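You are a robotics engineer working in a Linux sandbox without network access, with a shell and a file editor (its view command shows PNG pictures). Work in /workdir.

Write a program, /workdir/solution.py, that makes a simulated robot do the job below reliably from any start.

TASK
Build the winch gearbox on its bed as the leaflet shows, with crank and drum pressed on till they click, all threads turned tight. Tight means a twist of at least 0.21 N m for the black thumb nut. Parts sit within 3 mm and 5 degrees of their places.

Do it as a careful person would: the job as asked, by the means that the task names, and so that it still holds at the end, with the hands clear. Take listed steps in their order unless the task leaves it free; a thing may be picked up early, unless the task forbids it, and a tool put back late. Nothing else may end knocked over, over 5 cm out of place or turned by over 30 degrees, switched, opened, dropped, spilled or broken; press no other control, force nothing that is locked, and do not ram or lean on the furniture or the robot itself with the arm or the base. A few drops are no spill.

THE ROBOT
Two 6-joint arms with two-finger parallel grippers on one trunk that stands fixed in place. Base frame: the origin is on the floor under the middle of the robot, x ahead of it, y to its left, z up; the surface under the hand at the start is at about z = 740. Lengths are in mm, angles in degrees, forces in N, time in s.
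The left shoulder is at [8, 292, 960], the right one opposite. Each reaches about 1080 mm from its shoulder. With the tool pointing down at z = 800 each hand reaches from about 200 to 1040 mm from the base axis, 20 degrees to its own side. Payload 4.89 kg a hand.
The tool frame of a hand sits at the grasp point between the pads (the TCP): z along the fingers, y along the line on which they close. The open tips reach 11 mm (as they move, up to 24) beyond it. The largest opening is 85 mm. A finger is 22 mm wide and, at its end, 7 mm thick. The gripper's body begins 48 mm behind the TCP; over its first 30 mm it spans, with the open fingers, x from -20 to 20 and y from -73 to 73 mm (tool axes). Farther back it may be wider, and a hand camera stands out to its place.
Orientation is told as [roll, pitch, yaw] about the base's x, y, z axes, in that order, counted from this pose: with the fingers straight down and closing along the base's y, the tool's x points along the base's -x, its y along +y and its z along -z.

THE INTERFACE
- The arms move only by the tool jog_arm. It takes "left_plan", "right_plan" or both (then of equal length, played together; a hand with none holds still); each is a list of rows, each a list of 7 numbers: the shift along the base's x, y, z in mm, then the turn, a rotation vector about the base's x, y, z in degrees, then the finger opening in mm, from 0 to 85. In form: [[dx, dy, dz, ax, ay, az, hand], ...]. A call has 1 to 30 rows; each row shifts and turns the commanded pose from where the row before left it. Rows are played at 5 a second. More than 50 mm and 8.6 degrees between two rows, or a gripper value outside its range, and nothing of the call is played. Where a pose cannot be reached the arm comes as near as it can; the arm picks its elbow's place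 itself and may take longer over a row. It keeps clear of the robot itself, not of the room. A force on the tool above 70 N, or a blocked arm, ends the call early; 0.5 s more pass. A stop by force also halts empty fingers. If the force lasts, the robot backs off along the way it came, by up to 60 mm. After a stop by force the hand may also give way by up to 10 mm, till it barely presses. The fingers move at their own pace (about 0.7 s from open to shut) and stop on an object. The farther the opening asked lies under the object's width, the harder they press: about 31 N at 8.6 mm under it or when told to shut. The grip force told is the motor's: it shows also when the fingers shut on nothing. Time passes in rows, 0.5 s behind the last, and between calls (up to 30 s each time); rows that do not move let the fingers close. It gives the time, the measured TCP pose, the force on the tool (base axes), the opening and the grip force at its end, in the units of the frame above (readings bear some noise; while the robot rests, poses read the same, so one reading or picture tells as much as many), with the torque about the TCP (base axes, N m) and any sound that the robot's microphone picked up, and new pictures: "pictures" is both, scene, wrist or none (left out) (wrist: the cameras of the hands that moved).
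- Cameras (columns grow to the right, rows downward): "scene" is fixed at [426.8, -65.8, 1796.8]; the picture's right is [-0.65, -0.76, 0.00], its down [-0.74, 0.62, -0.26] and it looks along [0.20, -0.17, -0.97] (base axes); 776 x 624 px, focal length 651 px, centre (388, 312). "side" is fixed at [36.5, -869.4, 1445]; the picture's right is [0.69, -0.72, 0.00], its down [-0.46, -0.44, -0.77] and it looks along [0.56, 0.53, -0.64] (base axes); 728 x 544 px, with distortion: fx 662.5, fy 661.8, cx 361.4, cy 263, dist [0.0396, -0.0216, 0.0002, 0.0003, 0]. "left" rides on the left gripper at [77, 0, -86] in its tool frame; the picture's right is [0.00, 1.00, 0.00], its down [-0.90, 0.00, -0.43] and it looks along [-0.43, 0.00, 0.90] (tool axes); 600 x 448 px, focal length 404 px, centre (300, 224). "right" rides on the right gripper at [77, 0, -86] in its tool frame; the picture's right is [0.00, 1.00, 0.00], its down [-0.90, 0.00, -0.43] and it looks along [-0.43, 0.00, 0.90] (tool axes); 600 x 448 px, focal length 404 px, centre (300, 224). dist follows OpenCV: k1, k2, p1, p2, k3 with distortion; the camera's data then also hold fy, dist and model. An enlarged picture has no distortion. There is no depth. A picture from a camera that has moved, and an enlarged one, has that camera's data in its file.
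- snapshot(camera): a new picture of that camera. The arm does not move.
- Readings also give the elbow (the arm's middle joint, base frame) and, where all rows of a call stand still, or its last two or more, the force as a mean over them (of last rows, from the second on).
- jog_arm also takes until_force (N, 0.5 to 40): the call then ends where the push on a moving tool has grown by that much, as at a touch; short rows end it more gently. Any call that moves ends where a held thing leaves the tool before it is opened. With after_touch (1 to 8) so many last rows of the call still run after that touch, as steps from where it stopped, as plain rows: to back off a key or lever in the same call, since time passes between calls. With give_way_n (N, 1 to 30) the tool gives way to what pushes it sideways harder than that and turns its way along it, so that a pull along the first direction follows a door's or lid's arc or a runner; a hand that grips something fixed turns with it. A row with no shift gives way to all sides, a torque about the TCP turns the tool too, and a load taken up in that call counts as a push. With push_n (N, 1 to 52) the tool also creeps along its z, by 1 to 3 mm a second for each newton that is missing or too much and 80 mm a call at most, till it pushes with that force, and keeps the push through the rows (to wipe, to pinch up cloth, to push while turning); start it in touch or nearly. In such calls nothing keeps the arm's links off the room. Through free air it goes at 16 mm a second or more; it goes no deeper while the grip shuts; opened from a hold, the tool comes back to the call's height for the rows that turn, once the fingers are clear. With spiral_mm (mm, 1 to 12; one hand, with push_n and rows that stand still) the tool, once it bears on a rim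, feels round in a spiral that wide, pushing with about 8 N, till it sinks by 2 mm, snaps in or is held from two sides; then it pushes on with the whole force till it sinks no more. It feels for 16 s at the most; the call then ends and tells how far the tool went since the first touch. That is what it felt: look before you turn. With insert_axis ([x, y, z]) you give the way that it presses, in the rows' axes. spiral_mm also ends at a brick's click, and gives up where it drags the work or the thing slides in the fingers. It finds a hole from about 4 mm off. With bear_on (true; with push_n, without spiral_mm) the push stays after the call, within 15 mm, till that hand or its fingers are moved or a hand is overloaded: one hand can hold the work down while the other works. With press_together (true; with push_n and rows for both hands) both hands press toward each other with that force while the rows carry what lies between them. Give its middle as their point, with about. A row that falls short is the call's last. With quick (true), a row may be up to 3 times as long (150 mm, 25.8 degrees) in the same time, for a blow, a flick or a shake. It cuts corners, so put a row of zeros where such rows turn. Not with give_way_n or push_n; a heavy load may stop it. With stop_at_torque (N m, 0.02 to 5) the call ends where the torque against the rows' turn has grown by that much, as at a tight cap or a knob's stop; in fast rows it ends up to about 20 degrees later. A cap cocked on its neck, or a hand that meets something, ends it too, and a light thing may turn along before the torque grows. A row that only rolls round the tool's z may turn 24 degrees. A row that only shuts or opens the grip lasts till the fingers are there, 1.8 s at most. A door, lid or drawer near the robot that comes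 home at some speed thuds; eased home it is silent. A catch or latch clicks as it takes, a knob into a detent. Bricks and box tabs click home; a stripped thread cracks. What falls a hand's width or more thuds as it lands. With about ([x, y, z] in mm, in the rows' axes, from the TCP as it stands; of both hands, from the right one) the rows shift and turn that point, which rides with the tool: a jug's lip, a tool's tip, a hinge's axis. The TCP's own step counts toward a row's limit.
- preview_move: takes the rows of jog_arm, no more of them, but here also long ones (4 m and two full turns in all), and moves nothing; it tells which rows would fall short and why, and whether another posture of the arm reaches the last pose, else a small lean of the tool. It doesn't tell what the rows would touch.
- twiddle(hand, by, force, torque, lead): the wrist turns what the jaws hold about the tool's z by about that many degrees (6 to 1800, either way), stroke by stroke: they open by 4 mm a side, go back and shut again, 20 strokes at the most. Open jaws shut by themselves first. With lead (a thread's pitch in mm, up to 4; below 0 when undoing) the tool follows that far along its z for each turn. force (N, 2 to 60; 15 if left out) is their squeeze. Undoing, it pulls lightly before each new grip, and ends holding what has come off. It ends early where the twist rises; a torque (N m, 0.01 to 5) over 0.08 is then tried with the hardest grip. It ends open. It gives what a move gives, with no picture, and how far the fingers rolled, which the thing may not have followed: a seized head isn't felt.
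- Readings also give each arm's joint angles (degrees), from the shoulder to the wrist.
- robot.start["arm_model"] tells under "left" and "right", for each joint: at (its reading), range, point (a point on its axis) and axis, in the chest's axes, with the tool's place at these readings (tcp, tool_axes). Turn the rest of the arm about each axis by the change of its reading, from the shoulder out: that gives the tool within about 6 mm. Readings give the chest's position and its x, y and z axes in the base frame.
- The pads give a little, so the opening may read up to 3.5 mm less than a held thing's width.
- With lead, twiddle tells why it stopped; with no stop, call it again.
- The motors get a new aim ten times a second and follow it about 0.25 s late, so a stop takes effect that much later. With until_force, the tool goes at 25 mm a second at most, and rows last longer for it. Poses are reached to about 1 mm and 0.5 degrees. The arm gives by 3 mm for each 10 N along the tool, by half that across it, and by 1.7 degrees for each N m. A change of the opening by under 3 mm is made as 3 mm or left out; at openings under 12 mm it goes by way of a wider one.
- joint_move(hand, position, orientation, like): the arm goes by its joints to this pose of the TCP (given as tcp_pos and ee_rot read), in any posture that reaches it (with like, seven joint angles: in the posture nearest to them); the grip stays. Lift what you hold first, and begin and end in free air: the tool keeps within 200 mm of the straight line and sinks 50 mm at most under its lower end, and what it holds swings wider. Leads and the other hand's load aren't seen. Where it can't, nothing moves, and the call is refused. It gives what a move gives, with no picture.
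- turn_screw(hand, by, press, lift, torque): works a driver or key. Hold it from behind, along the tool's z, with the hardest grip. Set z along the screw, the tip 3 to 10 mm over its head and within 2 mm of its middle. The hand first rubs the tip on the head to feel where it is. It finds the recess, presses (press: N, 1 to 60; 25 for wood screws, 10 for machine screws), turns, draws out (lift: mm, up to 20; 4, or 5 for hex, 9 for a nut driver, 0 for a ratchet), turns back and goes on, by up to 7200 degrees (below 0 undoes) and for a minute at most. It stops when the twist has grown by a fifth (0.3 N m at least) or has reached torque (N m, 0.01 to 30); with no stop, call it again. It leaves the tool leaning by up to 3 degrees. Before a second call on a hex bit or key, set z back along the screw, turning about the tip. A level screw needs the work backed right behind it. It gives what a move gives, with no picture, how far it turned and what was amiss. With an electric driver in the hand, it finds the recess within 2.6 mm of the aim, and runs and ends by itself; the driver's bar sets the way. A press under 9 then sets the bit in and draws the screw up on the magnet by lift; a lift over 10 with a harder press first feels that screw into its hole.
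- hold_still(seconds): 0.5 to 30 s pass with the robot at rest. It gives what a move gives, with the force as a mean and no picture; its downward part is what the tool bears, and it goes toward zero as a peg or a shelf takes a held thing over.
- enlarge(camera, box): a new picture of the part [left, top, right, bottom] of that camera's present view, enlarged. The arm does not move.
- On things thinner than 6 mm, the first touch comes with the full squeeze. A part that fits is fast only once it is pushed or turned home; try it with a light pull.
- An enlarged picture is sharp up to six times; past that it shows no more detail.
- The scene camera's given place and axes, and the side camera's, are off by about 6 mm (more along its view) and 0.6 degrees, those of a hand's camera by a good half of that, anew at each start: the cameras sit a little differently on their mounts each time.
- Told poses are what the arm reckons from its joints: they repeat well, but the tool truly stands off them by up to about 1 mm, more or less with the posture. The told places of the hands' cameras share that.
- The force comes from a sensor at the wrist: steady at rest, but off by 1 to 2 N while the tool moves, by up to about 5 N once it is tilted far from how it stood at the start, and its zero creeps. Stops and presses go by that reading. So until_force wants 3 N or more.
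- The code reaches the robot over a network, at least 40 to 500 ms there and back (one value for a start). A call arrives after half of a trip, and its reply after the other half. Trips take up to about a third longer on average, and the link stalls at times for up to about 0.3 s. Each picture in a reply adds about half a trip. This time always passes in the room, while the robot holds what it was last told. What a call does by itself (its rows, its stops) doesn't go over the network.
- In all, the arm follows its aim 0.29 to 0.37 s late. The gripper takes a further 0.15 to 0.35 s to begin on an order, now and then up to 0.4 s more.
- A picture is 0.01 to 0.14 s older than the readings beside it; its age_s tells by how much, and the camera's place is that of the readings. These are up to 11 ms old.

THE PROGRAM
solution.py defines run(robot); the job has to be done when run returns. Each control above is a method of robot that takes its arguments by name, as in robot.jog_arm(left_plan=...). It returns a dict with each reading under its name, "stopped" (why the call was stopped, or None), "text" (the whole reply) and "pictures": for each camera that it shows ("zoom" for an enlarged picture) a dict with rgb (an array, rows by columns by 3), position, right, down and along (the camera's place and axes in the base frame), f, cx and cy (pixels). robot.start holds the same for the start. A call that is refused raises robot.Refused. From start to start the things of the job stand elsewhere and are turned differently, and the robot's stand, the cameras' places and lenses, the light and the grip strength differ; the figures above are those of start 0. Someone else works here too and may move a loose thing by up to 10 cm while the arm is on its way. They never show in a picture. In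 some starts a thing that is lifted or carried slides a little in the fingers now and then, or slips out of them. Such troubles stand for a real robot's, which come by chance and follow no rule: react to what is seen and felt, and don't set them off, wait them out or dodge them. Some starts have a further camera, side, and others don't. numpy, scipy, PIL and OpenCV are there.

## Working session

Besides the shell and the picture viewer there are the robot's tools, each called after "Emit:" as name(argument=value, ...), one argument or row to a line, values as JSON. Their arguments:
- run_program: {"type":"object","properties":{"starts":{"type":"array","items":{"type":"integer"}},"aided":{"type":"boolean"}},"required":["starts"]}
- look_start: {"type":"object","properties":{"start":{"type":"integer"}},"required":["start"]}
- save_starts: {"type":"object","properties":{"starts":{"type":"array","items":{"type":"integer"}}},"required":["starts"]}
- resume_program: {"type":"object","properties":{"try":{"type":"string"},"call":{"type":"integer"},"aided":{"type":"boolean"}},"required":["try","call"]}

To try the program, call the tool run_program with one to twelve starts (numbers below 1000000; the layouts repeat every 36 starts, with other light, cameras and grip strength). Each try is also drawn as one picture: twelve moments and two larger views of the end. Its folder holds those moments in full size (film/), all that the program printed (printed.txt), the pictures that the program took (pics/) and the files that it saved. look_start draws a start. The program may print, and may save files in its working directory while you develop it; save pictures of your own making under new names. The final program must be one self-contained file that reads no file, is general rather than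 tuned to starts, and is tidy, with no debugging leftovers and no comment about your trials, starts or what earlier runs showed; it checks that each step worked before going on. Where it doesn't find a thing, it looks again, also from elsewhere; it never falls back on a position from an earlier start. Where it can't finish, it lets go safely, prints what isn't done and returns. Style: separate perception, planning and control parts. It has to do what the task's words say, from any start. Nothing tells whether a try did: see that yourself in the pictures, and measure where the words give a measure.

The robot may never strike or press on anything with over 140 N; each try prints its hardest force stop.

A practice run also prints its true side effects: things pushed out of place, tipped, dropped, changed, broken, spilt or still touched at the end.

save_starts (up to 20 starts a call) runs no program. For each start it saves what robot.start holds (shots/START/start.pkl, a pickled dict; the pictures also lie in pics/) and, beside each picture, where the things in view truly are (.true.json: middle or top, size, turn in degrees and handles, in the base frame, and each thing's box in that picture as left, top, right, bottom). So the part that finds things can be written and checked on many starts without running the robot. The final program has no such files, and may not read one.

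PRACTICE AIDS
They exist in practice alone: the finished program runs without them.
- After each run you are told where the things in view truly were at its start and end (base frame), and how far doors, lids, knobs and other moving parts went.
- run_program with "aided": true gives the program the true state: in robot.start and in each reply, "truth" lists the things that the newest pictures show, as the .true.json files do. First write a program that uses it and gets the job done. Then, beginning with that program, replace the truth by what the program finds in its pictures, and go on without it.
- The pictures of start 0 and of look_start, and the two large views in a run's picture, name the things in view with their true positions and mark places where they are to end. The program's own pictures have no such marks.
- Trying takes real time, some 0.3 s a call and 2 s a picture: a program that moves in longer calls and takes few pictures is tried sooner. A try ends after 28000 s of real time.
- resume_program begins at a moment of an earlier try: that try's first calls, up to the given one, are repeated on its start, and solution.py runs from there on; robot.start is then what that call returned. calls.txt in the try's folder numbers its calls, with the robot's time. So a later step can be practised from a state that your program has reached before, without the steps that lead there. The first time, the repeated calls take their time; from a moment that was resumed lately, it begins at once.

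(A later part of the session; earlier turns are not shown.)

Emit:
run_program(
  starts=[0],
  aided=true,
)

```text
start 0: the program ran to its end; ended at 78 s after 66 calls; force stops 0; side effects: none; picture: runs/007_start0/film.png
truly, at the start (base frame, mm): steel axle middle [592.0, -49.0, 775.0], turned -119.0 degrees; steel axle middle [577.0, -75.0, 775.0], turned -119.0 degrees; steel axle middle [563.0, -102.0, 775.0], turned -119.0 degrees; steel axle middle [549.0, -128.0, 775.0], turned -119.0 degrees; short spacer middle [490.0, -681.0, 745.0], turned 144.0 degrees; long spacer middle [570.0, -562.0, 750.0], turned -104.0 degrees; crank pinion middle [823.0, -28.0, 767.0], turned -109.0 degrees; double gear middle [481.0, -205.0, 749.0], turned 157.0 degrees; double gear middle [773.0, -129.0, 749.0], turned -67.0 degrees; drum gear middle [743.0, -32.0, 757.0], turned -10.0 degrees; bearing bridge middle [768.0, -388.0, 756.0], turned -96.0 degrees; black thumb nut middle [501.0, -624.0, 747.0], turned -153.0 degrees; black thumb nut middle [692.0, -736.0, 747.0], turned -21.0 degrees; hand crank middle [518.0, -423.0, 760.0], turned 123.0 degrees; string drum middle [787.0, -590.0, 754.0], turned 1.0 degrees; red thumb nut middle [717.0, 210.0, 855.0], turned -90.0 degrees
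truly, at the end (base frame, mm): steel axle middle [592.0, -49.0, 775.0], turned -119.0 degrees; steel axle middle [577.0, -75.0, 775.0], turned -119.0 degrees; steel axle middle [563.0, -102.0, 775.0], turned -119.0 degrees; steel axle middle [549.0, -128.0, 775.0], turned -119.0 degrees; short spacer middle [490.0, -681.0, 745.0], turned 144.0 degrees; long spacer middle [570.0, -562.0, 750.0], turned -104.0 degrees; crank pinion middle [823.0, -28.0, 767.0], turned -109.0 degrees; double gear middle [481.0, -205.0, 749.0], turned 157.0 degrees; double gear middle [773.0, -129.0, 749.0], turned -67.0 degrees; drum gear middle [743.0, -32.0, 757.0], turned -10.0 degrees; bearing bridge middle [768.0, -388.0, 756.0], turned -96.0 degrees; black thumb nut middle [501.0, -624.0, 747.0], turned -153.0 degrees; black thumb nut middle [692.0, -736.0, 747.0], turned -21.0 degrees; hand crank middle [518.0, -423.0, 760.0], turned 123.0 degrees; string drum middle [787.0, -590.0, 754.0], turned 1.0 degrees; bridge rest middle [768.0, -388.0, 746.0], turned -96.0 degrees
, 'size': [42.0, 42.0, 28.0], 'yaw': 1.0, 'tilt': 0, 'foot_top_z': [740.0, 768.0]}, {'name': 'bridge rest', 'centre': [768.0, -388.0, 746.0], 'size': [178.0, 48.0, 12.0], 'yaw': -96.0, 'tilt': 0, 'foot_top_z': [740.0, 752.0]}]
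[{'name': 'steel axle', 'centre': [592.0, -49.0, 775.0], 'size': [8.0, 8.0, 60.0], 'yaw': -119.0, 'tilt': 0, 'foot_top_z': [745.0, 805.0]}, {'name': 'steel axle', 'centre': [577.0, -75.0, 775.0], 'size': [8.0, 8.0, 60.0], 'yaw': -119.0, 'tilt': 0, 'foot_top_z': [745.0, 805.0]}, {'name': 'steel axle', 'centre': [563.0, -102.0, 775.0], 'size': [8.0, 8.0, 60.0], 'yaw': -119.0, 'tilt': 0, 'foot_top_z': [745.0, 805.0]}, {'name': 'steel axle', 'centre': [549.0, -128.0, 775.0], 'size': [8.0, 8.0, 60.0], 'yaw': -119.0, 'tilt': 0, 'foot_top_z': [745.0, 805.0]}, {'name': 'short spacer', 'centre': [490.0, -681.0, 745.0], 'size': [16.0, 16.0, 10.0], 'yaw': 144.0, 'tilt': 0, 'foot_top_z': [740.0, 750.0]}, {'name': 'long spacer', 'centre': [570.0, -562.0, 750.0], 'size': [16.0, 16.0, 20.0], 'yaw': -104.0, 'tilt': 0, 'foot_top_z': [740.0, 760.0]}, {'name': 'crank pinion', 'centre': [823.0, -28.0, 767.0], 'size': [30.0, 28.0, 55.0], 'yaw': -109.0, 'tilt': 0, 'foot_top_z': [740.0, 795.0]}, {'name': 'double gear', 'centre': [481.0, -205.0, 749.0], 'size': [54.0, 54.0, 19.0], 'yaw': 157.0, 'tilt': 0, 'foot_top_z': [740.0, 759.0]}, {'name': 'double gear', 'centre': [773.0, -129.0, 749.0], 'size': [54.0, 54.0, 19.0], 'yaw': -67.0, 'tilt': 0, 'foot_top_z': [740.0, 759.0]}, {'name': 'drum gear', 'centre': [743.0, -32.0, 757.0], 'size': [54.0, 54.0, 35.0], 'yaw': -10.0, 'tilt': 0, 'foot_top_z': [740.0, 775.0]}, {'name': 'bearing bridge', 'centre': [768.0, -388.0, 756.0], 'size': [248.0, 30.0, 8.0], 'yaw': -96.0, 'tilt': 0, 'foot_top_z': [752.0, 760.0]}, {'name': 'black thumb nut', 'centre': [501.0, -624.0, 747.0], 'size': [30.0, 30.0, 14.0], 'yaw': -153.0, 'tilt': 0, 'foot_top_z': [740.0, 754.0]}, {'name': 'black thumb nut', 'centre': [692.0, -736.0, 747.0], 'size': [30.0, 30.0, 14.0], 'yaw': -21.0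, 'tilt': 0, 'foot_top_z': [740.0, 754.0]}, {'name': 'hand crank', 'centre': [518.0, -423.0, 760.0], 'size': [44.0, 24.0, 40.0], 'yaw': 123.0, 'tilt': 0, 'foot_top_z': [740.0, 780.0]}, {'name': 'string drum', 'centre': [787.0, -590.0, 754.0], 'size': [42.0, 42.0, 28.0], 'yaw': 1.0, 'tilt': 0, 'foot_top_z': [740.0, 768.0]}, {'name': 'bridge rest', 'centre': [768.0, -388.0, 746.0], 'size': [178.0, 48.0, 12.0], 'yaw': -96.0, 'tilt': 0, 'foot_top_z': [740.0, 752.0]}]
```

```bash
cd /workdir && grep -v "^\[" runs/007_start0/printed.txt; python3 -c "
import pickle, numpy as np, cv2
o=pickle.load(open('runs/007_start0/out.pkl','rb'))
ks=[k for k in o if k[0]!='bed']
ims=[cv2.resize(o[k]['rgb'],(450,336),interpolation=cv2.INTER_AREA) for k in ks]
while len(ims)%4: ims.append(ims[0]*0)
cv2.imwrite('dev/parts.png',np.vstack([np.hstack(ims[i:i+4]) for i in range(0,len(ims),4)])[...,::-1])
print(ks)
g=np.vstack([np.hstack([o['bed',k,j]['rgb'] for j in range(3)]) for k in range(2)])
cv2.imwrite('dev/bed.png',g[...,::-1])
"
```

```text
crank pinion 0 it found no way there; nothing moved
[('short spacer', 0), ('short spacer', 1), ('long spacer', 0), ('long spacer', 1), ('black thumb nut', 0), ('black thumb nut', 1), ('hand crank', 0), ('hand crank', 1), ('string drum', 0), ('string drum', 1), ('double gear', 0), ('double gear', 1), ('drum gear', 0), ('drum gear', 1), ('crank pinion', 1), ('steel axle', 0), ('steel axle', 1)]
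```

View /workdir/dev/parts.png

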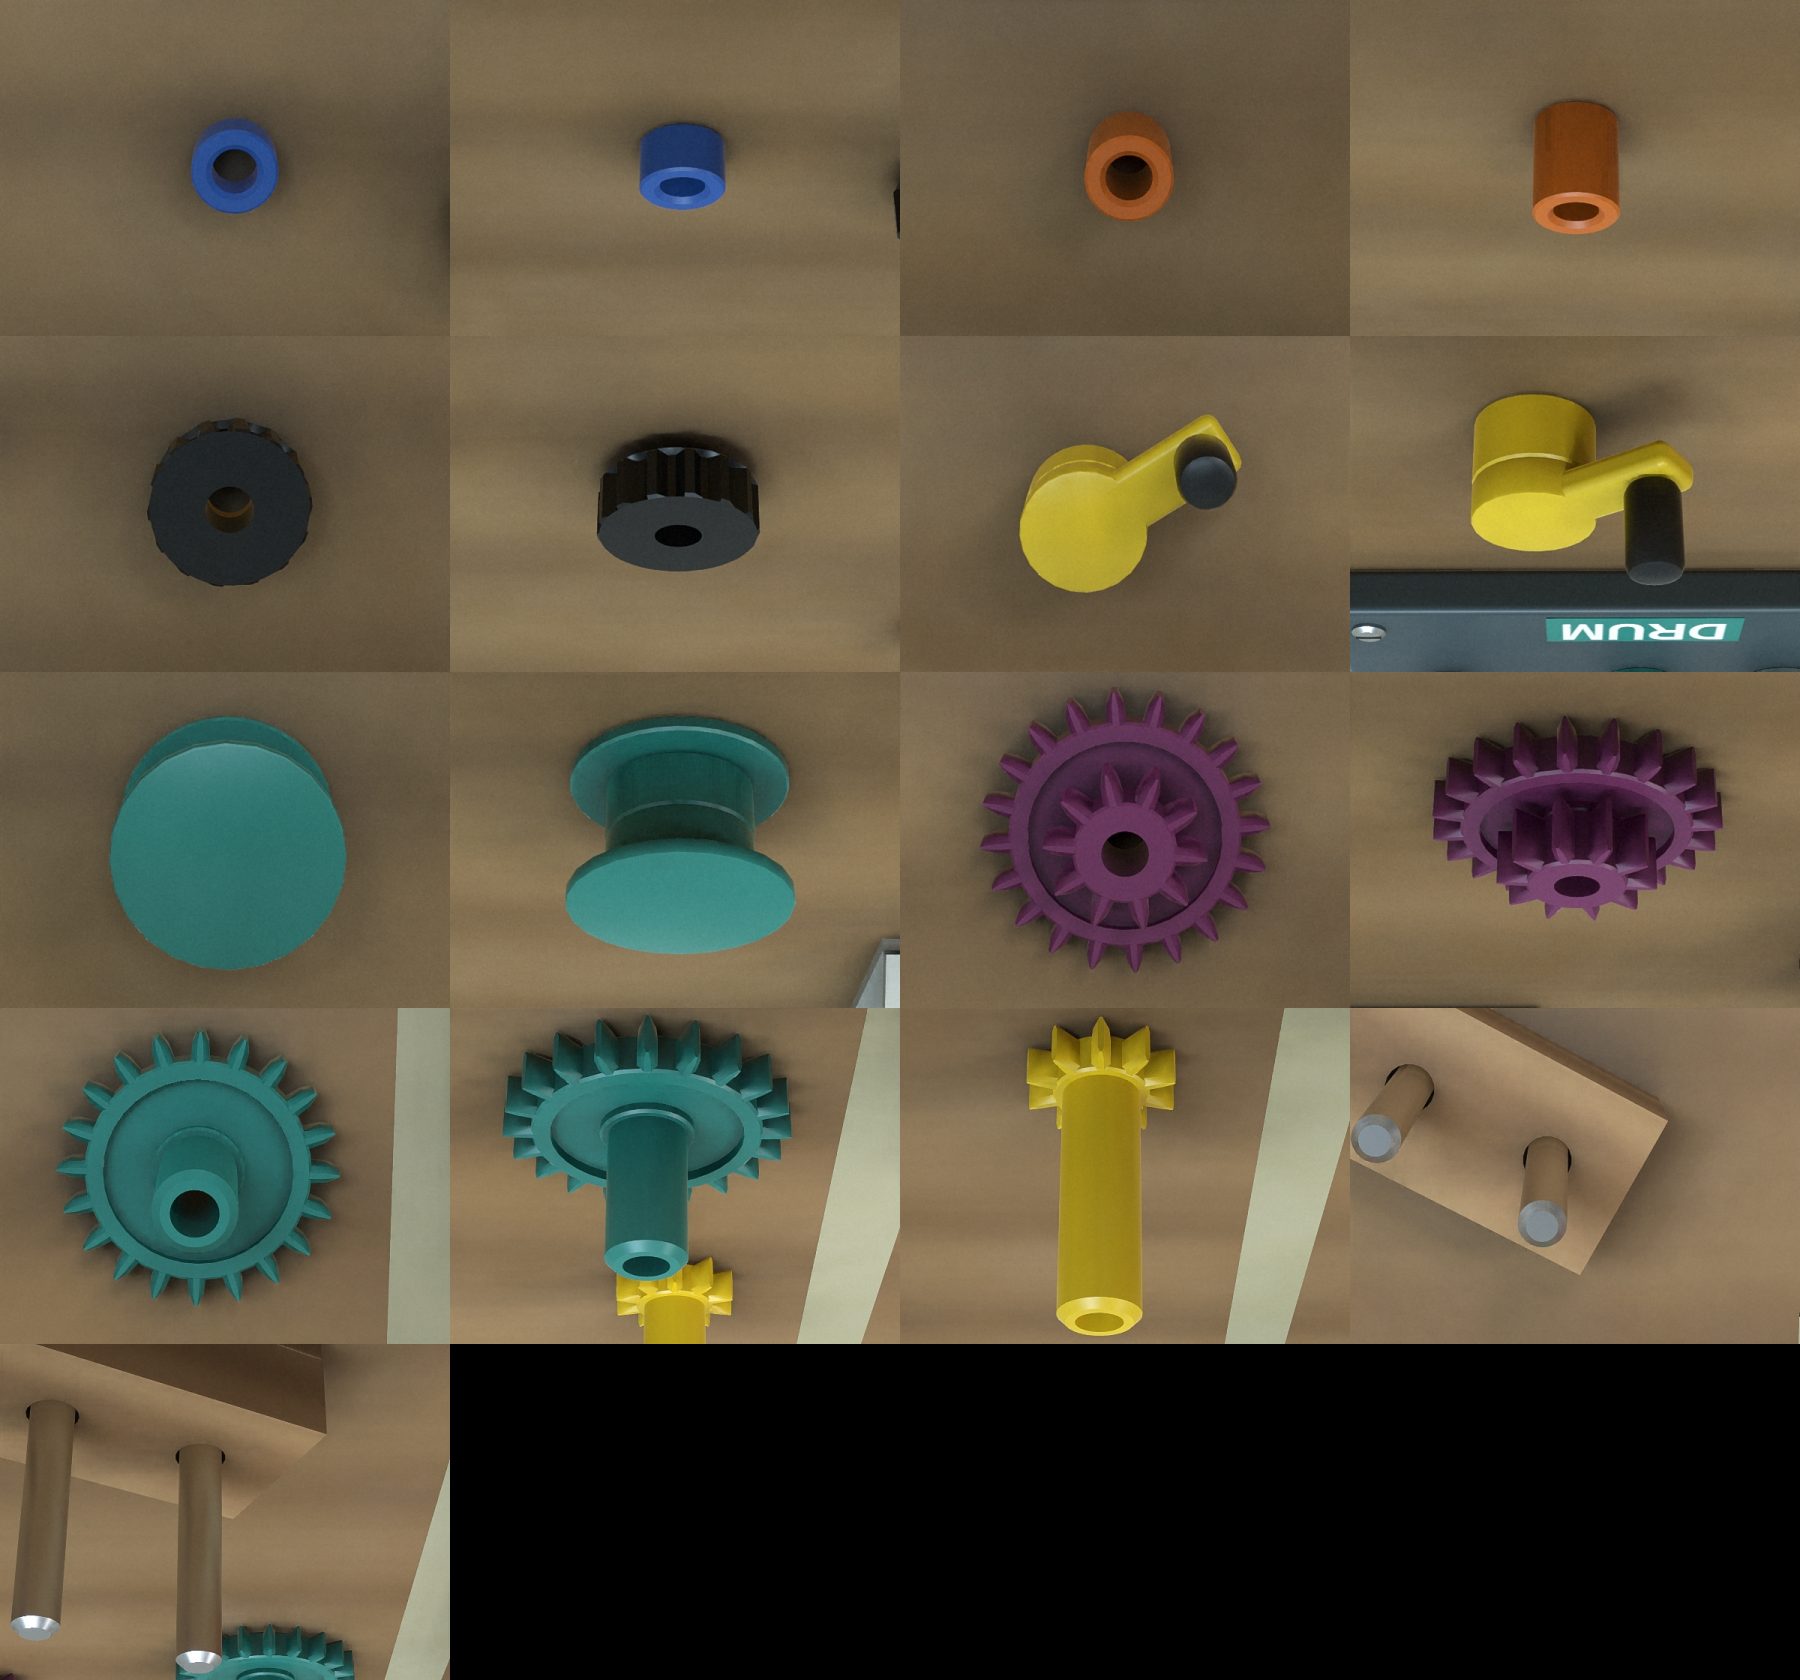

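View /workdir/dev/bed.png

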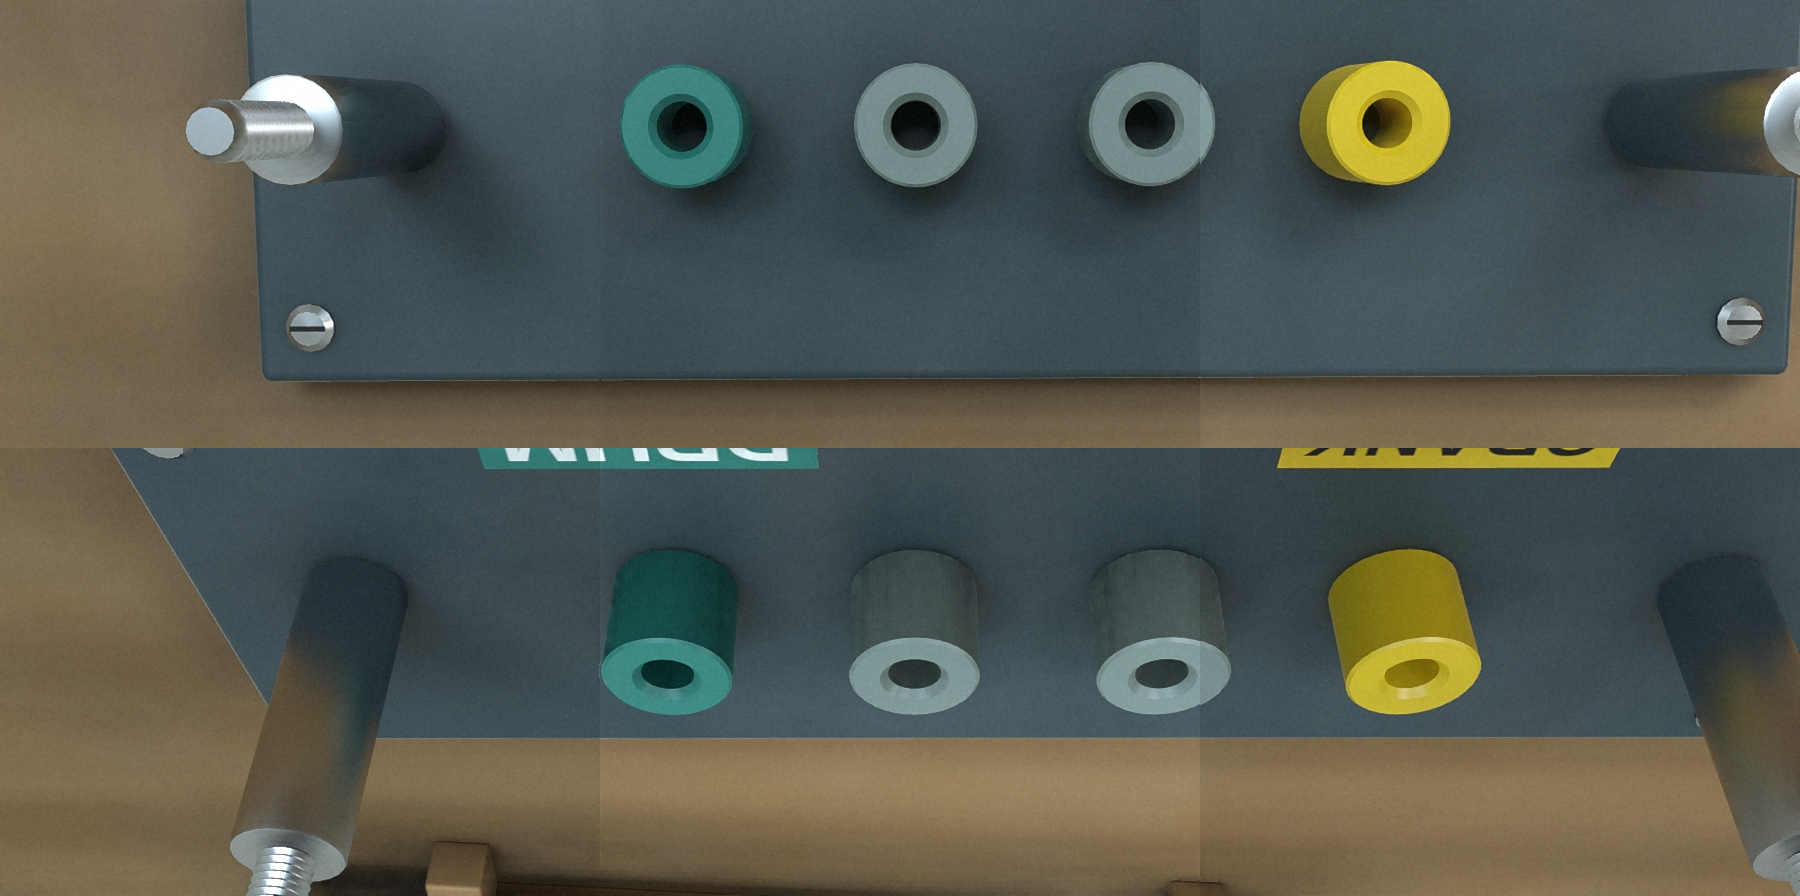

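```bash
cd /workdir && cat > dev/geo.py <<'EOF'
import numpy as np
def ray(p,u,v):
    d=p['along']+p['right']*(u-p['cx'])/p['f']+p['down']*(v-p['cy'])/p['f']
    return p['position'], d/np.linalg.norm(d)
def tri(rays):
    A=np.zeros((3,3));b=np.zeros(3)
    for o,d in rays:
        M=np.eye(3)-np.outer(d,d);A+=M;b+=M@o
    return np.linalg.solve(A,b)
def onz(p,u,v,z):
    o,d=ray(p,u,v); return o+d*(z-o[2])/d[2]
def proj(p,X):
    d=np.asarray(X,float)-p['position']
    return np.stack([p['cx']+p['f']*(d@p['right'])/(d@p['along']), p['cy']+p['f']*(d@p['down'])/(d@p['along'])],-1)
EOF
python3 - <<'EOF'
import pickle, numpy as np, sys
sys.path.insert(0,'dev')
from geo import *
np.set_printoptions(precision=2,suppress=True)
o=pickle.load(open('runs/007_start0/out.pkl','rb'))
def R(k,u,v):
    j=min(int(u//600),2); return ray(o['bed',k,j],u-600*j,v-448*k)
pts={'green':((682,126),(667,676)),'g3':((916,124),(914,676)),'g2':((1152,123),(1163,676)),'yel':((1388,122),(1413,676)),
 'postD shoulder':((290,129),(288,856)),'screw':((308,328),(308,328))}
for n,(a,b) in pts.items():
    if n!='screw': print(n,tri([R(0,*a),R(1,*b)]))
def Z(k,u,v,z):
    oo,d=R(k,u,v); return oo+d*(z-oo[2])/d[2]
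print('corners',Z(0,263,381,750),Z(0,1787,373,750))
print('bush dia', Z(0,855,124,768)-Z(0,977,124,768), 'hole', Z(0,891,124,766)-Z(0,941,124,766), 'chamf', Z(0,883,124,768)-Z(0,949,124,768))
for z in (820,825,830,835,840): print('stud top',z,Z(0,210,132,z))
for z in (748,750,752): print('bush foot',z, Z(1,914,550,z))
EOF
```

```text
green [ 632.21 -406.49  769.61]
g3 [ 631.96 -368.01  769.73]
g2 [ 631.88 -329.26  769.73]
yel [ 631.79 -290.9   769.73]
postD shoulder [ 632.37 -457.73  801.5 ]
corners [ 677.96 -485.08  750.  ] [ 677.01 -211.69  750.  ]
bush dia [ -0.04 -20.18   0.  ] hole [-0.02 -8.34  0.  ] chamf [ -0.02 -10.92   0.  ]
stud top 820 [ 632.63 -460.77  820.  ]
stud top 825 [ 632.59 -458.49  825.  ]
stud top 830 [ 632.55 -456.22  830.  ]
stud top 835 [ 632.51 -453.94  835.  ]
stud top 840 [ 632.47 -451.66  840.  ]
bush foot 748 [ 627.35 -367.89  748.  ]
bush foot 750 [ 625.02 -367.92  750.  ]
bush foot 752 [ 622.69 -367.95  752.  ]
```

```bash
cd /workdir && python3 - <<'EOF'
import json, numpy as np
for s in range(36):
    t=json.load(open(f'shots/{s}/pics/000_scene.true.json'))['things']
    out=[]
    for x in t:
        if x['name'] in('red thumb nut','gearbox leaflet'): continue
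        c=np.array(x['centre'][:2]); dr=np.linalg.norm(c-[60,-420]); dl=np.linalg.norm(c-[60,420])
        if dr>860 or dr<300: out.append(f"{x['name']} {c} R{dr:.0f} L{dl:.0f}")
    b=[x for x in t if x['name']=='bearing bridge'][0]
    print(s,'bridge',b['centre'][:2],b['yaw'],'|','; '.join(out))
EOF
```

```text
0 bridge [768.0, -388.0] -96.0 | 
1 bridge [792.0, -210.0] -84.0 | 
2 bridge [904.0, -248.0] -82.0 | crank pinion [854.  26.] R911 L886; drum gear [1012.  -56.] R1019 L1064; bearing bridge [ 904. -248.] R861 L1076
3 bridge [651.0, -248.0] -87.0 | 
4 bridge [916.0, -375.0] -88.0 | drum gear [853. -68.] R868 L931
5 bridge [1000.0, -238.0] -96.0 | steel axle [852.  30.] R911 L883; steel axle [852.   0.] R896 L896; steel axle [852. -30.] R883 L911; steel axle [852. -60.] R870 L926; short spacer [ 956. -589.] R912 L1349; crank pinion [799. 150.] R933 L787; double gear [982. -32.] R1000 L1027; bearing bridge [1000. -238.] R957 L1147; black thumb nut [ 962. -647.] R930 L1397
6 bridge [630.0, -318.0] -100.0 | string drum [ 303. -350.] R253 L807
7 bridge [963.0, -192.0] -102.0 | steel axle [865.  22.] R918 L898; steel axle [848.  -3.] R892 L894; steel axle [832. -29.] R865 L893; short spacer [ 920. -551.] R870 L1297; drum gear [964.  38.] R1013 L981; bearing bridge [ 963. -192.] R931 L1091; hand crank [1046. -507.] R990 L1353; axle block [840. -16.] R878 L894
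8 bridge [974.0, -193.0] -86.0 | double gear [944.  -9.] R975 L983; double gear [1015.   98.] R1086 L1008; bearing bridge [ 974. -193.] R942 L1101; string drum [ 959. -448.] R899 L1250
9 bridge [934.0, -311.0] -99.0 | steel axle [863.  16.] R914 L899; steel axle [856. -13.] R894 L906; steel axle [849. -42.] R875 L914; long spacer [1005. -458.] R946 L1290; double gear [729. 127.] R864 L730; double gear [ 946. -127.] R933 L1041; bearing bridge [ 934. -311.] R881 L1139
10 bridge [994.0, -222.0] -77.0 | steel axle [855.  19.] R908 L890; steel axle [854. -11.] R893 L903; steel axle [853. -41.] R879 L917; steel axle [853. -71.] R866 L933; short spacer [ 986. -393.] R926 L1232; double gear [1010.   76.] R1072 L1010; drum gear [973. -31.] R992 L1018; bearing bridge [ 994. -222.] R955 L1133; black thumb nut [ 938. -560.] R889 L1316; string drum [ 944. -486.] R886 L1266; axle block [854. -26.] R886 L911
11 bridge [954.0, -300.0] -90.0 | crank pinion [ 982. -125.] R968 L1071; double gear [ 878. -147.] R862 L995; drum gear [867. -55.] R886 L936; bearing bridge [ 954. -300.] R902 L1148; black thumb nut [ 930. -507.] R874 L1271
12 bridge [1000.0, -298.0] -94.0 | steel axle [840.  77.] R925 L852; steel axle [836.  47.] R906 L861; steel axle [833.  17.] R888 L872; steel axle [829. -13.] R870 L883; long spacer [1038. -621.] R998 L1428; double gear [909. -27.] R936 L959; double gear [1042.  -98.] R1033 L1110; bearing bridge [1000. -298.] R948 L1183; hand crank [ 924. -554.] R874 L1302; axle block [835.  32.] R897 L867
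13 bridge [657.0, -253.0] -91.0 | 
14 bridge [950.0, -301.0] -83.0 | short spacer [1012. -333.] R956 L1214; long spacer [1074. -541.] R1021 L1397; double gear [ 989. -105.] R981 L1067; drum gear [1021.  120.] R1102 L1007; bearing bridge [ 950. -301.] R898 L1145
15 bridge [785.0, -253.0] -83.0 | 
16 bridge [894.0, -234.0] -90.0 | drum gear [800.  66.] R885 L820
17 bridge [650.0, -264.0] -89.0 | crank pinion [809.  42.] R880 L839
18 bridge [944.0, -216.0] -77.0 | short spacer [ 927. -381.] R868 L1180; long spacer [1080. -568.] R1031 L1420; crank pinion [875.  -5.] R915 L919; double gear [947. -42.] R964 L1000; drum gear [1069.   93.] R1132 L1061; bearing bridge [ 944. -216.] R907 L1089
19 bridge [855.0, -373.0] -90.0 | crank pinion [ 910. -138.] R896 L1017; double gear [808.  24.] R870 L846; drum gear [889. -68.] R901 L962
20 bridge [957.0, -245.0] -92.0 | short spacer [1040. -510.] R984 L1351; double gear [844.  85.] R933 L853; drum gear [959. -48.] R973 L1014; bearing bridge [ 957. -245.] R914 L1117; string drum [1117. -547.] R1065 L1433
21 bridge [970.0, -328.0] -99.0 | steel axle [857.  57.] R929 L876; steel axle [861.  28.] R918 L892; steel axle [866.  -2.] R908 L910; steel axle [870. -32.] R898 L928; short spacer [ 972. -503.] R916 L1298; drum gear [989.  67.] R1049 L994; bearing bridge [ 970. -328.] R915 L1178; string drum [ 917. -542.] R866 L1288
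22 bridge [745.0, -223.0] -81.0 | crank pinion [869. 143.] R986 L855; double gear [890.  25.] R942 L919
23 bridge [820.0, -364.0] -93.0 | crank pinion [872.  41.] R934 L896; double gear [865. -38.] R891 L926
24 bridge [657.0, -211.0] -90.0 | 
25 bridge [906.0, -271.0] -88.0 | crank pinion [997.  14.] R1033 L1021; drum gear [861. -23.] R894 L915
26 bridge [827.0, -282.0] -89.0 | double gear [890. -39.] R913 L948; drum gear [922. 117.] R1016 L914; hand crank [1025. -444.] R965 L1295
27 bridge [839.0, -237.0] -91.0 | double gear [844. 102.] R942 L846; drum gear [883.   1.] R924 L924
28 bridge [760.0, -255.0] -91.0 | drum gear [878. -24.] R909 L931
29 bridge [864.0, -279.0] -110.0 | double gear [835. -34.] R866 L898
30 bridge [946.0, -214.0] -83.0 | steel axle [808.  21.] R868 L848; long spacer [ 941. -402.] R881 L1205; double gear [917.  26.] R966 L943; drum gear [826. 100.] R926 L830; bearing bridge [ 946. -214.] R910 L1089
31 bridge [891.0, -299.0] -89.0 | drum gear [978. -24.] R1000 L1020; black thumb nut [ 971. -123.] R958 L1061
32 bridge [893.0, -208.0] -77.0 | short spacer [ 975. -560.] R926 L1341; crank pinion [927. -15.] R957 L970; double gear [965. 160.] R1075 L942; drum gear [823.   0.] R871 L871
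33 bridge [877.0, -257.0] -81.0 | double gear [842. -56.] R863 L915; double gear [982. -40.] R997 L1030; hand crank [ 916. -529.] R863 L1278; string drum [ 911. -633.] R877 L1354
34 bridge [904.0, -216.0] -86.0 | double gear [998.  32.] R1041 L1015; drum gear [860.  67.] R937 L874; bearing bridge [ 904. -216.] R868 L1057
35 bridge [861.0, -242.0] -90.0 | double gear [881. -61.] R896 L952; drum gear [982. -90.] R979 L1054
```

Emit:
run_program(
  starts=[0],
  aided=true,
)

```text
start 0: the program ran to its end; ended at 84 s after 59 calls; force stops 0; side effects: none; picture: runs/008_start0/film.png
truly, at the start (base frame, mm): steel axle middle [592.0, -49.0, 775.0], turned -119.0 degrees; steel axle middle [577.0, -75.0, 775.0], turned -119.0 degrees; steel axle middle [563.0, -102.0, 775.0], turned -119.0 degrees; steel axle middle [549.0, -128.0, 775.0], turned -119.0 degrees; short spacer middle [490.0, -681.0, 745.0], turned 144.0 degrees; long spacer middle [570.0, -562.0, 750.0], turned -104.0 degrees; crank pinion middle [823.0, -28.0, 767.0], turned -109.0 degrees; double gear middle [481.0, -205.0, 749.0], turned 157.0 degrees; double gear middle [773.0, -129.0, 749.0], turned -67.0 degrees; drum gear middle [743.0, -32.0, 757.0], turned -10.0 degrees; bearing bridge middle [768.0, -388.0, 756.0], turned -96.0 degrees; black thumb nut middle [501.0, -624.0, 747.0], turned -153.0 degrees; black thumb nut middle [692.0, -736.0, 747.0], turned -21.0 degrees; hand crank middle [518.0, -423.0, 760.0], turned 123.0 degrees; string drum middle [787.0, -590.0, 754.0], turned 1.0 degrees; red thumb nut middle [717.0, 210.0, 855.0], turned -90.0 degrees
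truly, at the end (base frame, mm): steel axle middle [592.0, -49.0, 775.0], turned -119.0 degrees; steel axle middle [577.0, -75.0, 775.0], turned -119.0 degrees; steel axle middle [563.0, -102.0, 775.0], turned -119.0 degrees; steel axle middle [549.0, -128.0, 775.0], turned -119.0 degrees; short spacer middle [490.0, -681.0, 745.0], turned 144.0 degrees; long spacer middle [570.0, -562.0, 750.0], turned -104.0 degrees; crank pinion middle [823.0, -28.0, 767.0], turned -109.0 degrees; double gear middle [481.0, -205.0, 749.0], turned 157.0 degrees; double gear middle [773.0, -129.0, 749.0], turned -67.0 degrees; drum gear middle [743.0, -32.0, 757.0], turned -10.0 degrees; bearing bridge middle [768.0, -388.0, 756.0], turned -96.0 degrees; black thumb nut middle [501.0, -624.0, 747.0], turned -153.0 degrees; black thumb nut middle [692.0, -736.0, 747.0], turned -21.0 degrees; hand crank middle [518.0, -423.0, 760.0], turned 123.0 degrees; string drum middle [787.0, -590.0, 754.0], turned 1.0 degrees; axle block middle [570.0, -88.0, 751.0], turned -119.0 degrees
12.4 0.1 None
 up 66.8 [400.4, -479.8, 784.7] [0.0, -0.1, 0.0] [-0.1, 0.5, -0.5] 12.4 0.1 None
w0 68.3 [400.3, -479.7, 784.8] [0.0, -0.1, 0.0] [-0.1, 0.5, -0.5] 0.0 23.0 None
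 touch 72.0 [400.1, -480.0, 763.9] [0.0, -0.1, 0.0] [0.4, 0.2, 1.0] 0.0 22.6 stopped in row 10 (right hand): the force on the tool changed by as much as was asked; the commanded pose now lies on the row's line, as far along as the tool got
 hold 73.2 [400.1, -480.0, 763.9] [0.0, -0.1, 0.0] [0.3, 0.2, 1.2] 0.0 22.3 None
 up 74.3 [400.2, -479.8, 784.3] [0.0, -0.1, 0.0] [0.1, 0.3, -0.2] 0.0 23.1 None
time_s: 74.3
left_tcp_pos: [556.0, 73.4, 1034.7]
left_ee_rot: [0.0, 0.0, 0.0]
left_ft_force: [-0.1, 0.2, 0.4]
left_moment: [-0.03, 0.0, -0.01]
left_width: 85.2
left_finger_force: 0.0
left_joint angles: [22.2, 14.9, 0.0, 89.0, 103.9, 90.0, 22.2]
left_elbow: [158.1, 372.0, 1371.0]
right_tcp_pos: [400.2, -479.8, 784.3]
right_ee_rot: [0.0, -0.1, 0.0]
right_ft_force: [0.1, 0.3, -0.2]
right_moment: [-0.04, 0.01, -0.02]
right_width: 0.0
right_finger_force: 23.1
right_joint angles: [-32.8, 7.1, 0.0, 148.0, 155.2, 90.0, -32.8]
right_elbow: [108.0, -443.0, 1382.0]
right joints allow a turn about the tool's z of: [200.0, -140.0]
chest position: [0.2, -0.1, 959.9]
chest axes: [[1.0, 0.0, -0.0001], [0.0, 1.0, 0.0001], [0.0001, -0.0001, 1.0]]
{'stopped': None, 'text': 'right hand would fall short: row 1 (row 1: joint 3 at its end (1 is at the shoulder); short by 17.0 mm and 0.0 degrees; no clear posture reaches the last pose from here; it does with the tool turned by [21.0, -21.0, 0.0] degrees about the base axes)', 'right hand would fall short': 'row 1 (row 1: joint 3 at its end (1 is at the shoulder); short by 17.0 mm and 0.0 degrees; no clear posture reaches the last pose from here; it does with the tool turned by [21.0, -21.0, 0.0] degrees about the base axes)', 'pictures': {}}
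{'stopped': None, 'text': 'right hand would fall short: row 2, 3 (row 2: joint 6 at its end (1 is at the shoulder); short by 2.0 mm and 19.0 degrees; another posture of the arm reaches the last pose)', 'right hand would fall short': 'row 2, 3 (row 2: joint 6 at its end (1 is at the shoulder); short by 2.0 mm and 19.0 degrees; another posture of the arm reaches the last pose)', 'pictures': {}}
jm 79.3 [480.4, -200.3, 899.7] [-60.0, -0.1, 0.1] [0.5, 0.0, -0.4] 85.2 0.1 None
jm 80.4 [450.6, -479.9, 849.8] [0.0, 0.1, 0.0] [-0.1, 0.4, 0.3] 40.0 0.1 None
jm 83.4 [450.6, -479.8, 850.0] [0.1, -0.2, 90.0] [-0.5, 0.1, 0.5] 40.0 0.0 None
```

```bash
cd /workdir && cut -c1-230 runs/008_start0/printed.txt | head -52; python3 -c "
import pickle, numpy as np, cv2
o=pickle.load(open('runs/008_start0/out.pkl','rb'))
ks=[85,40,12,0,'l','l2']
ims=[o[k]['rgb'] for k in ks]
cv2.imwrite('dev/t.png',np.vstack([np.hstack(ims[i:i+3]) for i in range(0,len(ims),3)])[...,::-1])
"
```

```text
jm 2.0 [400.1, -480.3, 800.1] [0.0, -0.1, 0.0] [0.7, 0.3, 0.7] 85.2 0.0 None
{'stopped': None, 'time_s': 2.0, 'left_tcp_pos': [555.8, 73.4, 1034.8], 'left_ee_rot': [0.0, 0.0, 0.0], 'left_ft_force': [0.2, 0.3, -0.3], 'left_moment': [-0.06, 0.03, 0.0], 'left_width': 85.2, 'left_finger_force': 0.0, 'left_join
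hold 3.6 [400.1, -480.2, 800.0] [0.0, 0.0, 0.0] [0.5, 0.2, 0.5] 85.2 0.0 None
zero 4.6 [400.1, -480.2, 800.0] [0.0, 0.0, 0.0] [0.5, 0.1, 0.7] 85.2 0.1 None
zero 5.5 [400.1, -480.2, 800.0] [0.0, 0.0, 0.0] [0.7, 0.1, 0.6] 85.2 0.0 None
zero 6.5 [400.1, -480.2, 800.0] [0.0, 0.0, 0.0] [0.5, 0.1, 0.7] 85.2 0.1 None
dx 0.2 7.7 [400.1, -480.2, 800.0] [0.0, 0.0, 0.0] [0.7, 0.2, 0.6] 85.2 0.1 None
dx 0.2 8.8 [400.1, -480.2, 800.0] [0.0, 0.0, 0.0] [0.3, 0.0, 0.5] 85.2 0.1 None
dx 0.2 10.0 [400.1, -480.2, 800.0] [0.0, 0.0, 0.0] [0.5, 0.1, 0.4] 85.2 0.1 None
dx -0.2 11.1 [400.1, -480.2, 800.0] [0.0, 0.0, 0.0] [0.6, -0.1, 0.7] 85.2 0.1 None
dx -0.2 12.3 [400.1, -480.2, 800.0] [0.0, 0.0, 0.0] [0.6, 0.1, 0.6] 85.2 0.0 None
dx -0.2 13.5 [400.1, -480.2, 800.0] [0.0, 0.0, 0.0] [0.5, 0.1, 0.7] 85.2 0.0 None
dx 0.5 14.6 [400.1, -480.2, 800.0] [0.0, 0.0, 0.0] [0.4, 0.0, 0.5] 85.2 0.0 None
dx -0.5 15.8 [400.1, -480.2, 800.0] [0.0, 0.0, 0.0] [0.6, 0.1, 0.6] 85.2 0.0 None
daz 0.2 16.9 [400.1, -480.2, 800.0] [0.0, 0.0, 0.0] [0.6, 0.1, 0.5] 85.2 0.0 None
daz 0.2 18.1 [400.1, -480.2, 800.0] [0.0, 0.0, 0.5] [0.4, 0.1, 0.6] 85.2 0.1 None
daz -0.4 19.3 [400.1, -480.2, 800.0] [0.0, 0.0, 0.0] [0.6, 0.0, 0.6] 85.2 0.0 None
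x+120 20.6 [519.9, -479.5, 800.0] [0.0, 0.2, 0.0] [-0.4, 0.4, -0.1] 85.2 0.0 None
hold 21.8 [520.0, -479.6, 800.0] [0.0, 0.0, 0.0] [-0.3, 0.3, 0.0] 85.2 0.0 None
x-120 23.4 [399.5, -479.9, 799.6] [0.0, -0.1, 0.0] [0.6, 0.4, 0.2] 85.2 0.0 None
hold 24.5 [399.7, -480.0, 799.6] [0.0, 0.0, 0.0] [0.7, 0.4, 0.1] 85.2 0.1 None
w85 25.7 [399.7, -480.0, 799.6] [0.0, 0.0, 0.0] [0.7, 0.4, 0.2] 85.2 0.0 None
 touch 32.2 [400.1, -480.0, 750.9] [0.0, 0.0, 0.0] [0.0, 0.4, 1.1] 85.2 0.3 stopped in row 24 (right hand): the force on the tool changed by as much as was asked; the commanded pose now lies on the row's line, as far along as the 
 hold 33.3 [400.1, -480.0, 750.9] [0.0, 0.0, 0.0] [-0.1, 0.4, 1.4] 85.2 0.2 None
 up 34.5 [400.1, -479.9, 771.0] [0.0, -0.1, 0.0] [-0.3, 0.4, 0.0] 85.2 0.1 None
w60 36.2 [400.1, -479.8, 771.0] [0.0, 0.0, 0.0] [-0.3, 0.5, 0.1] 60.4 0.1 None
 touch 41.0 [400.2, -479.9, 758.9] [0.0, 0.0, 0.0] [-0.1, 0.4, 0.9] 60.4 0.1 stopped in row 15 (right hand): the force on the tool changed by as much as was asked; the commanded pose now lies on the row's line, as far along as the
 hold 42.1 [400.2, -479.9, 758.9] [0.0, 0.0, 0.0] [0.0, 0.4, 0.8] 60.4 0.0 None
 up 43.3 [400.1, -480.0, 779.2] [0.0, -0.1, 0.0] [0.0, 0.2, 0.0] 60.4 0.1 None
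w40 44.8 [400.0, -480.0, 779.1] [0.0, 0.0, 0.0] [0.0, 0.3, 0.3] 40.4 0.1 None
 touch 48.9 [400.3, -480.0, 762.5] [0.0, 0.0, 0.0] [-0.1, 0.7, 1.3] 40.4 0.1 stopped in row 12 (right hand): the force on the tool changed by as much as was asked; the commanded pose now lies on the row's line, as far along as the
 hold 50.1 [400.3, -480.0, 762.5] [0.0, 0.0, 0.0] [0.0, 0.6, 1.2] 40.4 0.0 None
 up 51.2 [400.7, -480.0, 782.5] [0.0, -0.1, 0.0] [0.1, 0.4, 0.2] 40.4 0.1 None
w25 52.8 [399.6, -479.4, 782.4] [0.0, -0.1, 0.0] [-0.1, 0.3, 0.0] 25.2 0.0 None
 touch 56.6 [400.4, -480.1, 763.8] [0.0, -0.1, 0.0] [0.0, 0.1, 1.2] 25.2 0.1 stopped in row 11 (right hand): the force on the tool changed by as much as was asked; the commanded pose now lies on the row's line, as far along as the
 hold 57.8 [400.4, -480.1, 763.8] [0.0, -0.1, 0.0] [-0.4, 0.3, 0.9] 25.2 0.0 None
 up 58.9 [400.2, -479.7, 783.7] [0.0, -0.1, 0.0] [-0.1, 0.8, -0.2] 25.2 0.1 None
w12 60.5 [400.2, -479.7, 783.8] [0.0, -0.1, 0.0] [-0.2, 0.8, -0.1] 12.4 0.0 None
 touch 64.4 [400.3, -479.6, 764.3] [0.0, -0.1, 0.0] [0.2, 0.3, 0.7] 12.4 0.1 stopped in row 11 (right hand): the force on the tool changed by as much as was asked; the commanded pose now lies on the row's line, as far along as the
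 hold 65.6 [400.3, -479.6, 764.3] [0.0, -0.1, 0.0] [-0.2, 0.3, 0.6] 12.4 0.1 None
 up 66.8 [400.4, -479.8, 784.7] [0.0, -0.1, 0.0] [-0.1, 0.5, -0.5] 12.4 0.1 None
w0 68.3 [400.3, -479.7, 784.8] [0.0, -0.1, 0.0] [-0.1, 0.5, -0.5] 0.0 23.0 None
 touch 72.0 [400.1, -480.0, 763.9] [0.0, -0.1, 0.0] [0.4, 0.2, 1.0] 0.0 22.6 stopped in row 10 (right hand): the force on the tool changed by as much as was asked; the commanded pose now lies on the row's line, as far along as the
 hold 73.2 [400.1, -480.0, 763.9] [0.0, -0.1, 0.0] [0.3, 0.2, 1.2] 0.0 22.3 None
 up 74.3 [400.2, -479.8, 784.3] [0.0, -0.1, 0.0] [0.1, 0.3, -0.2] 0.0 23.1 None
time_s: 74.3
left_tcp_pos: [556.0, 73.4, 1034.7]
left_ee_rot: [0.0, 0.0, 0.0]
left_ft_force: [-0.1, 0.2, 0.4]
left_moment: [-0.03, 0.0, -0.01]
left_width: 85.2
left_finger_force: 0.0
```

View /workdir/dev/t.png

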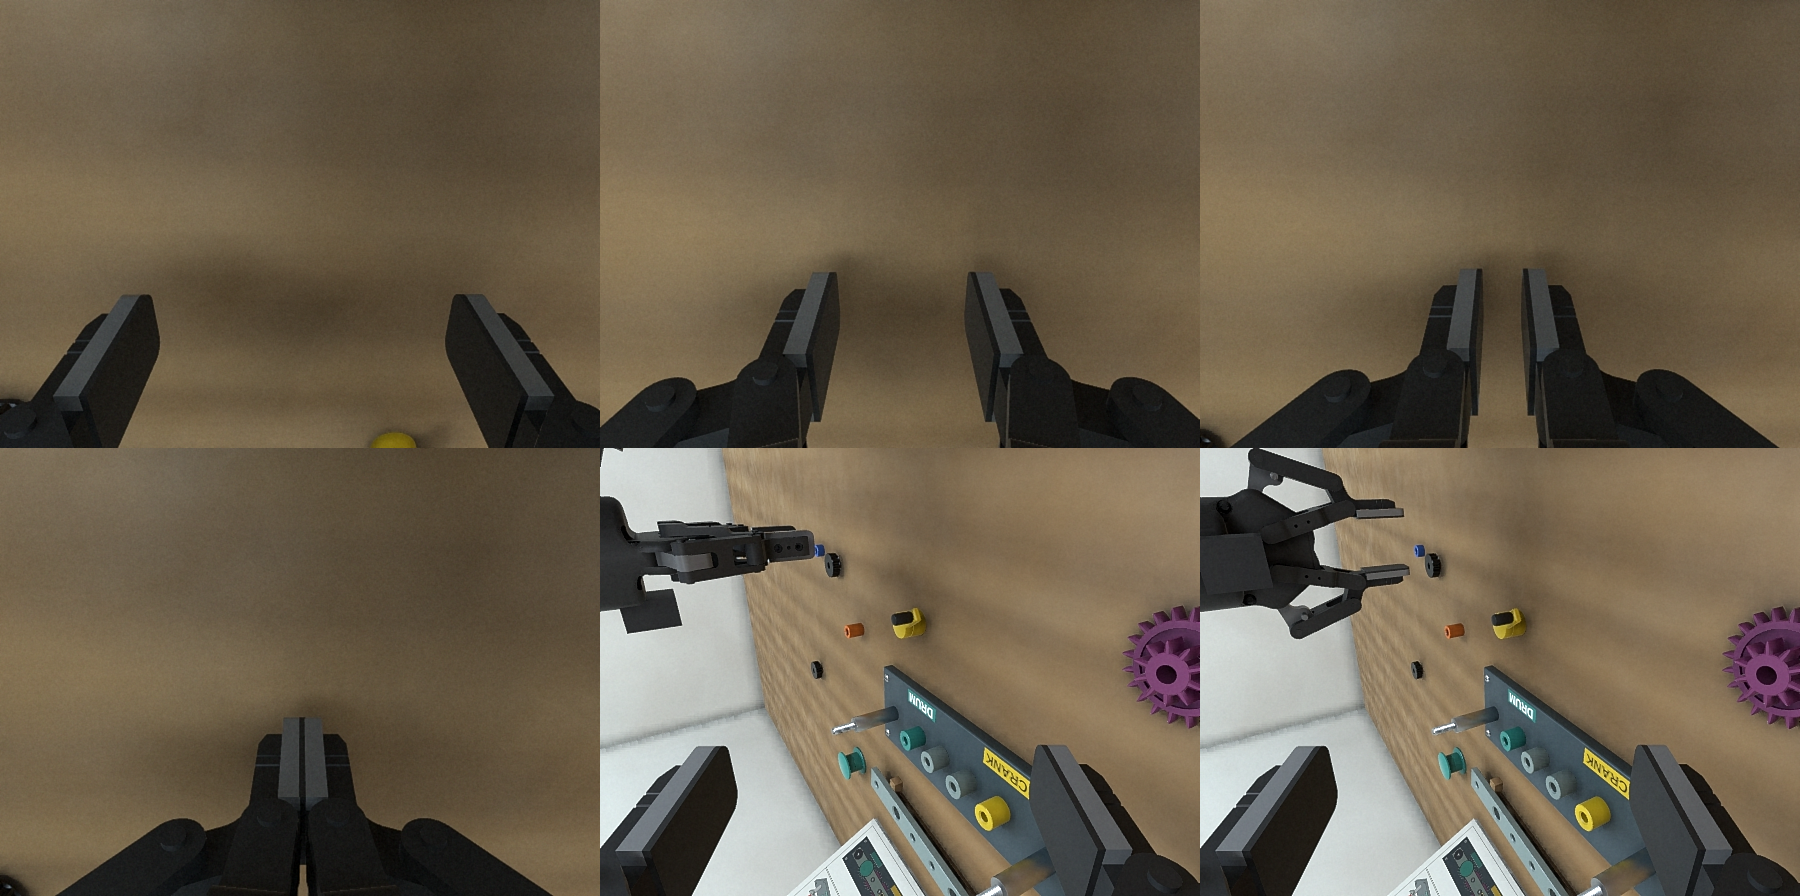

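```bash
cd /workdir && cat >> dev/geo.py <<'EOF'
import cv2
def ortho(p,z,x0=200,x1=1350,y0=-850,y1=550,s=2.0):
    xs=np.arange(x1,x0,-s); ys=np.arange(y1,y0,-s)
    X,Y=np.meshgrid(xs,ys,indexing='ij')
    uv=proj(p,np.stack([X,Y,np.full_like(X,z)],-1)).astype(np.float32)
    return cv2.remap(p['rgb'],uv[...,0]-.5,uv[...,1]-.5,cv2.INTER_LINEAR)
EOF
python3 - <<'EOF'
import pickle, numpy as np, sys, cv2
sys.path.insert(0,'dev')
from geo import *
ims=[]
for s in (18,14,20,26,21,32):
    d=pickle.load(open(f'shots/{s}/start.pkl','rb'))
    im=ortho(d['pictures']['scene'],740,s=2.4).copy()
    for x in range(200,1400,200): cv2.putText(im,str(x),(0,int((1350-x)/2.4)),0,.4,(255,255,0)); im[int((1350-x)/2.4)-1,::4]=(255,255,0)
    for y in range(-800,600,200): cv2.putText(im,str(y),(int((550-y)/2.4),470),0,.4,(255,255,0)); im[::4,int((550-y)/2.4)]=(255,255,0)
    cv2.putText(im,str(s),(30,25),0,1,(255,0,0),2)
    ims.append(im)
cv2.imwrite('dev/t.png',np.vstack([np.hstack(ims[:3]),np.hstack(ims[3:])])[...,::-1])
EOF
```

```text
(no output)
```

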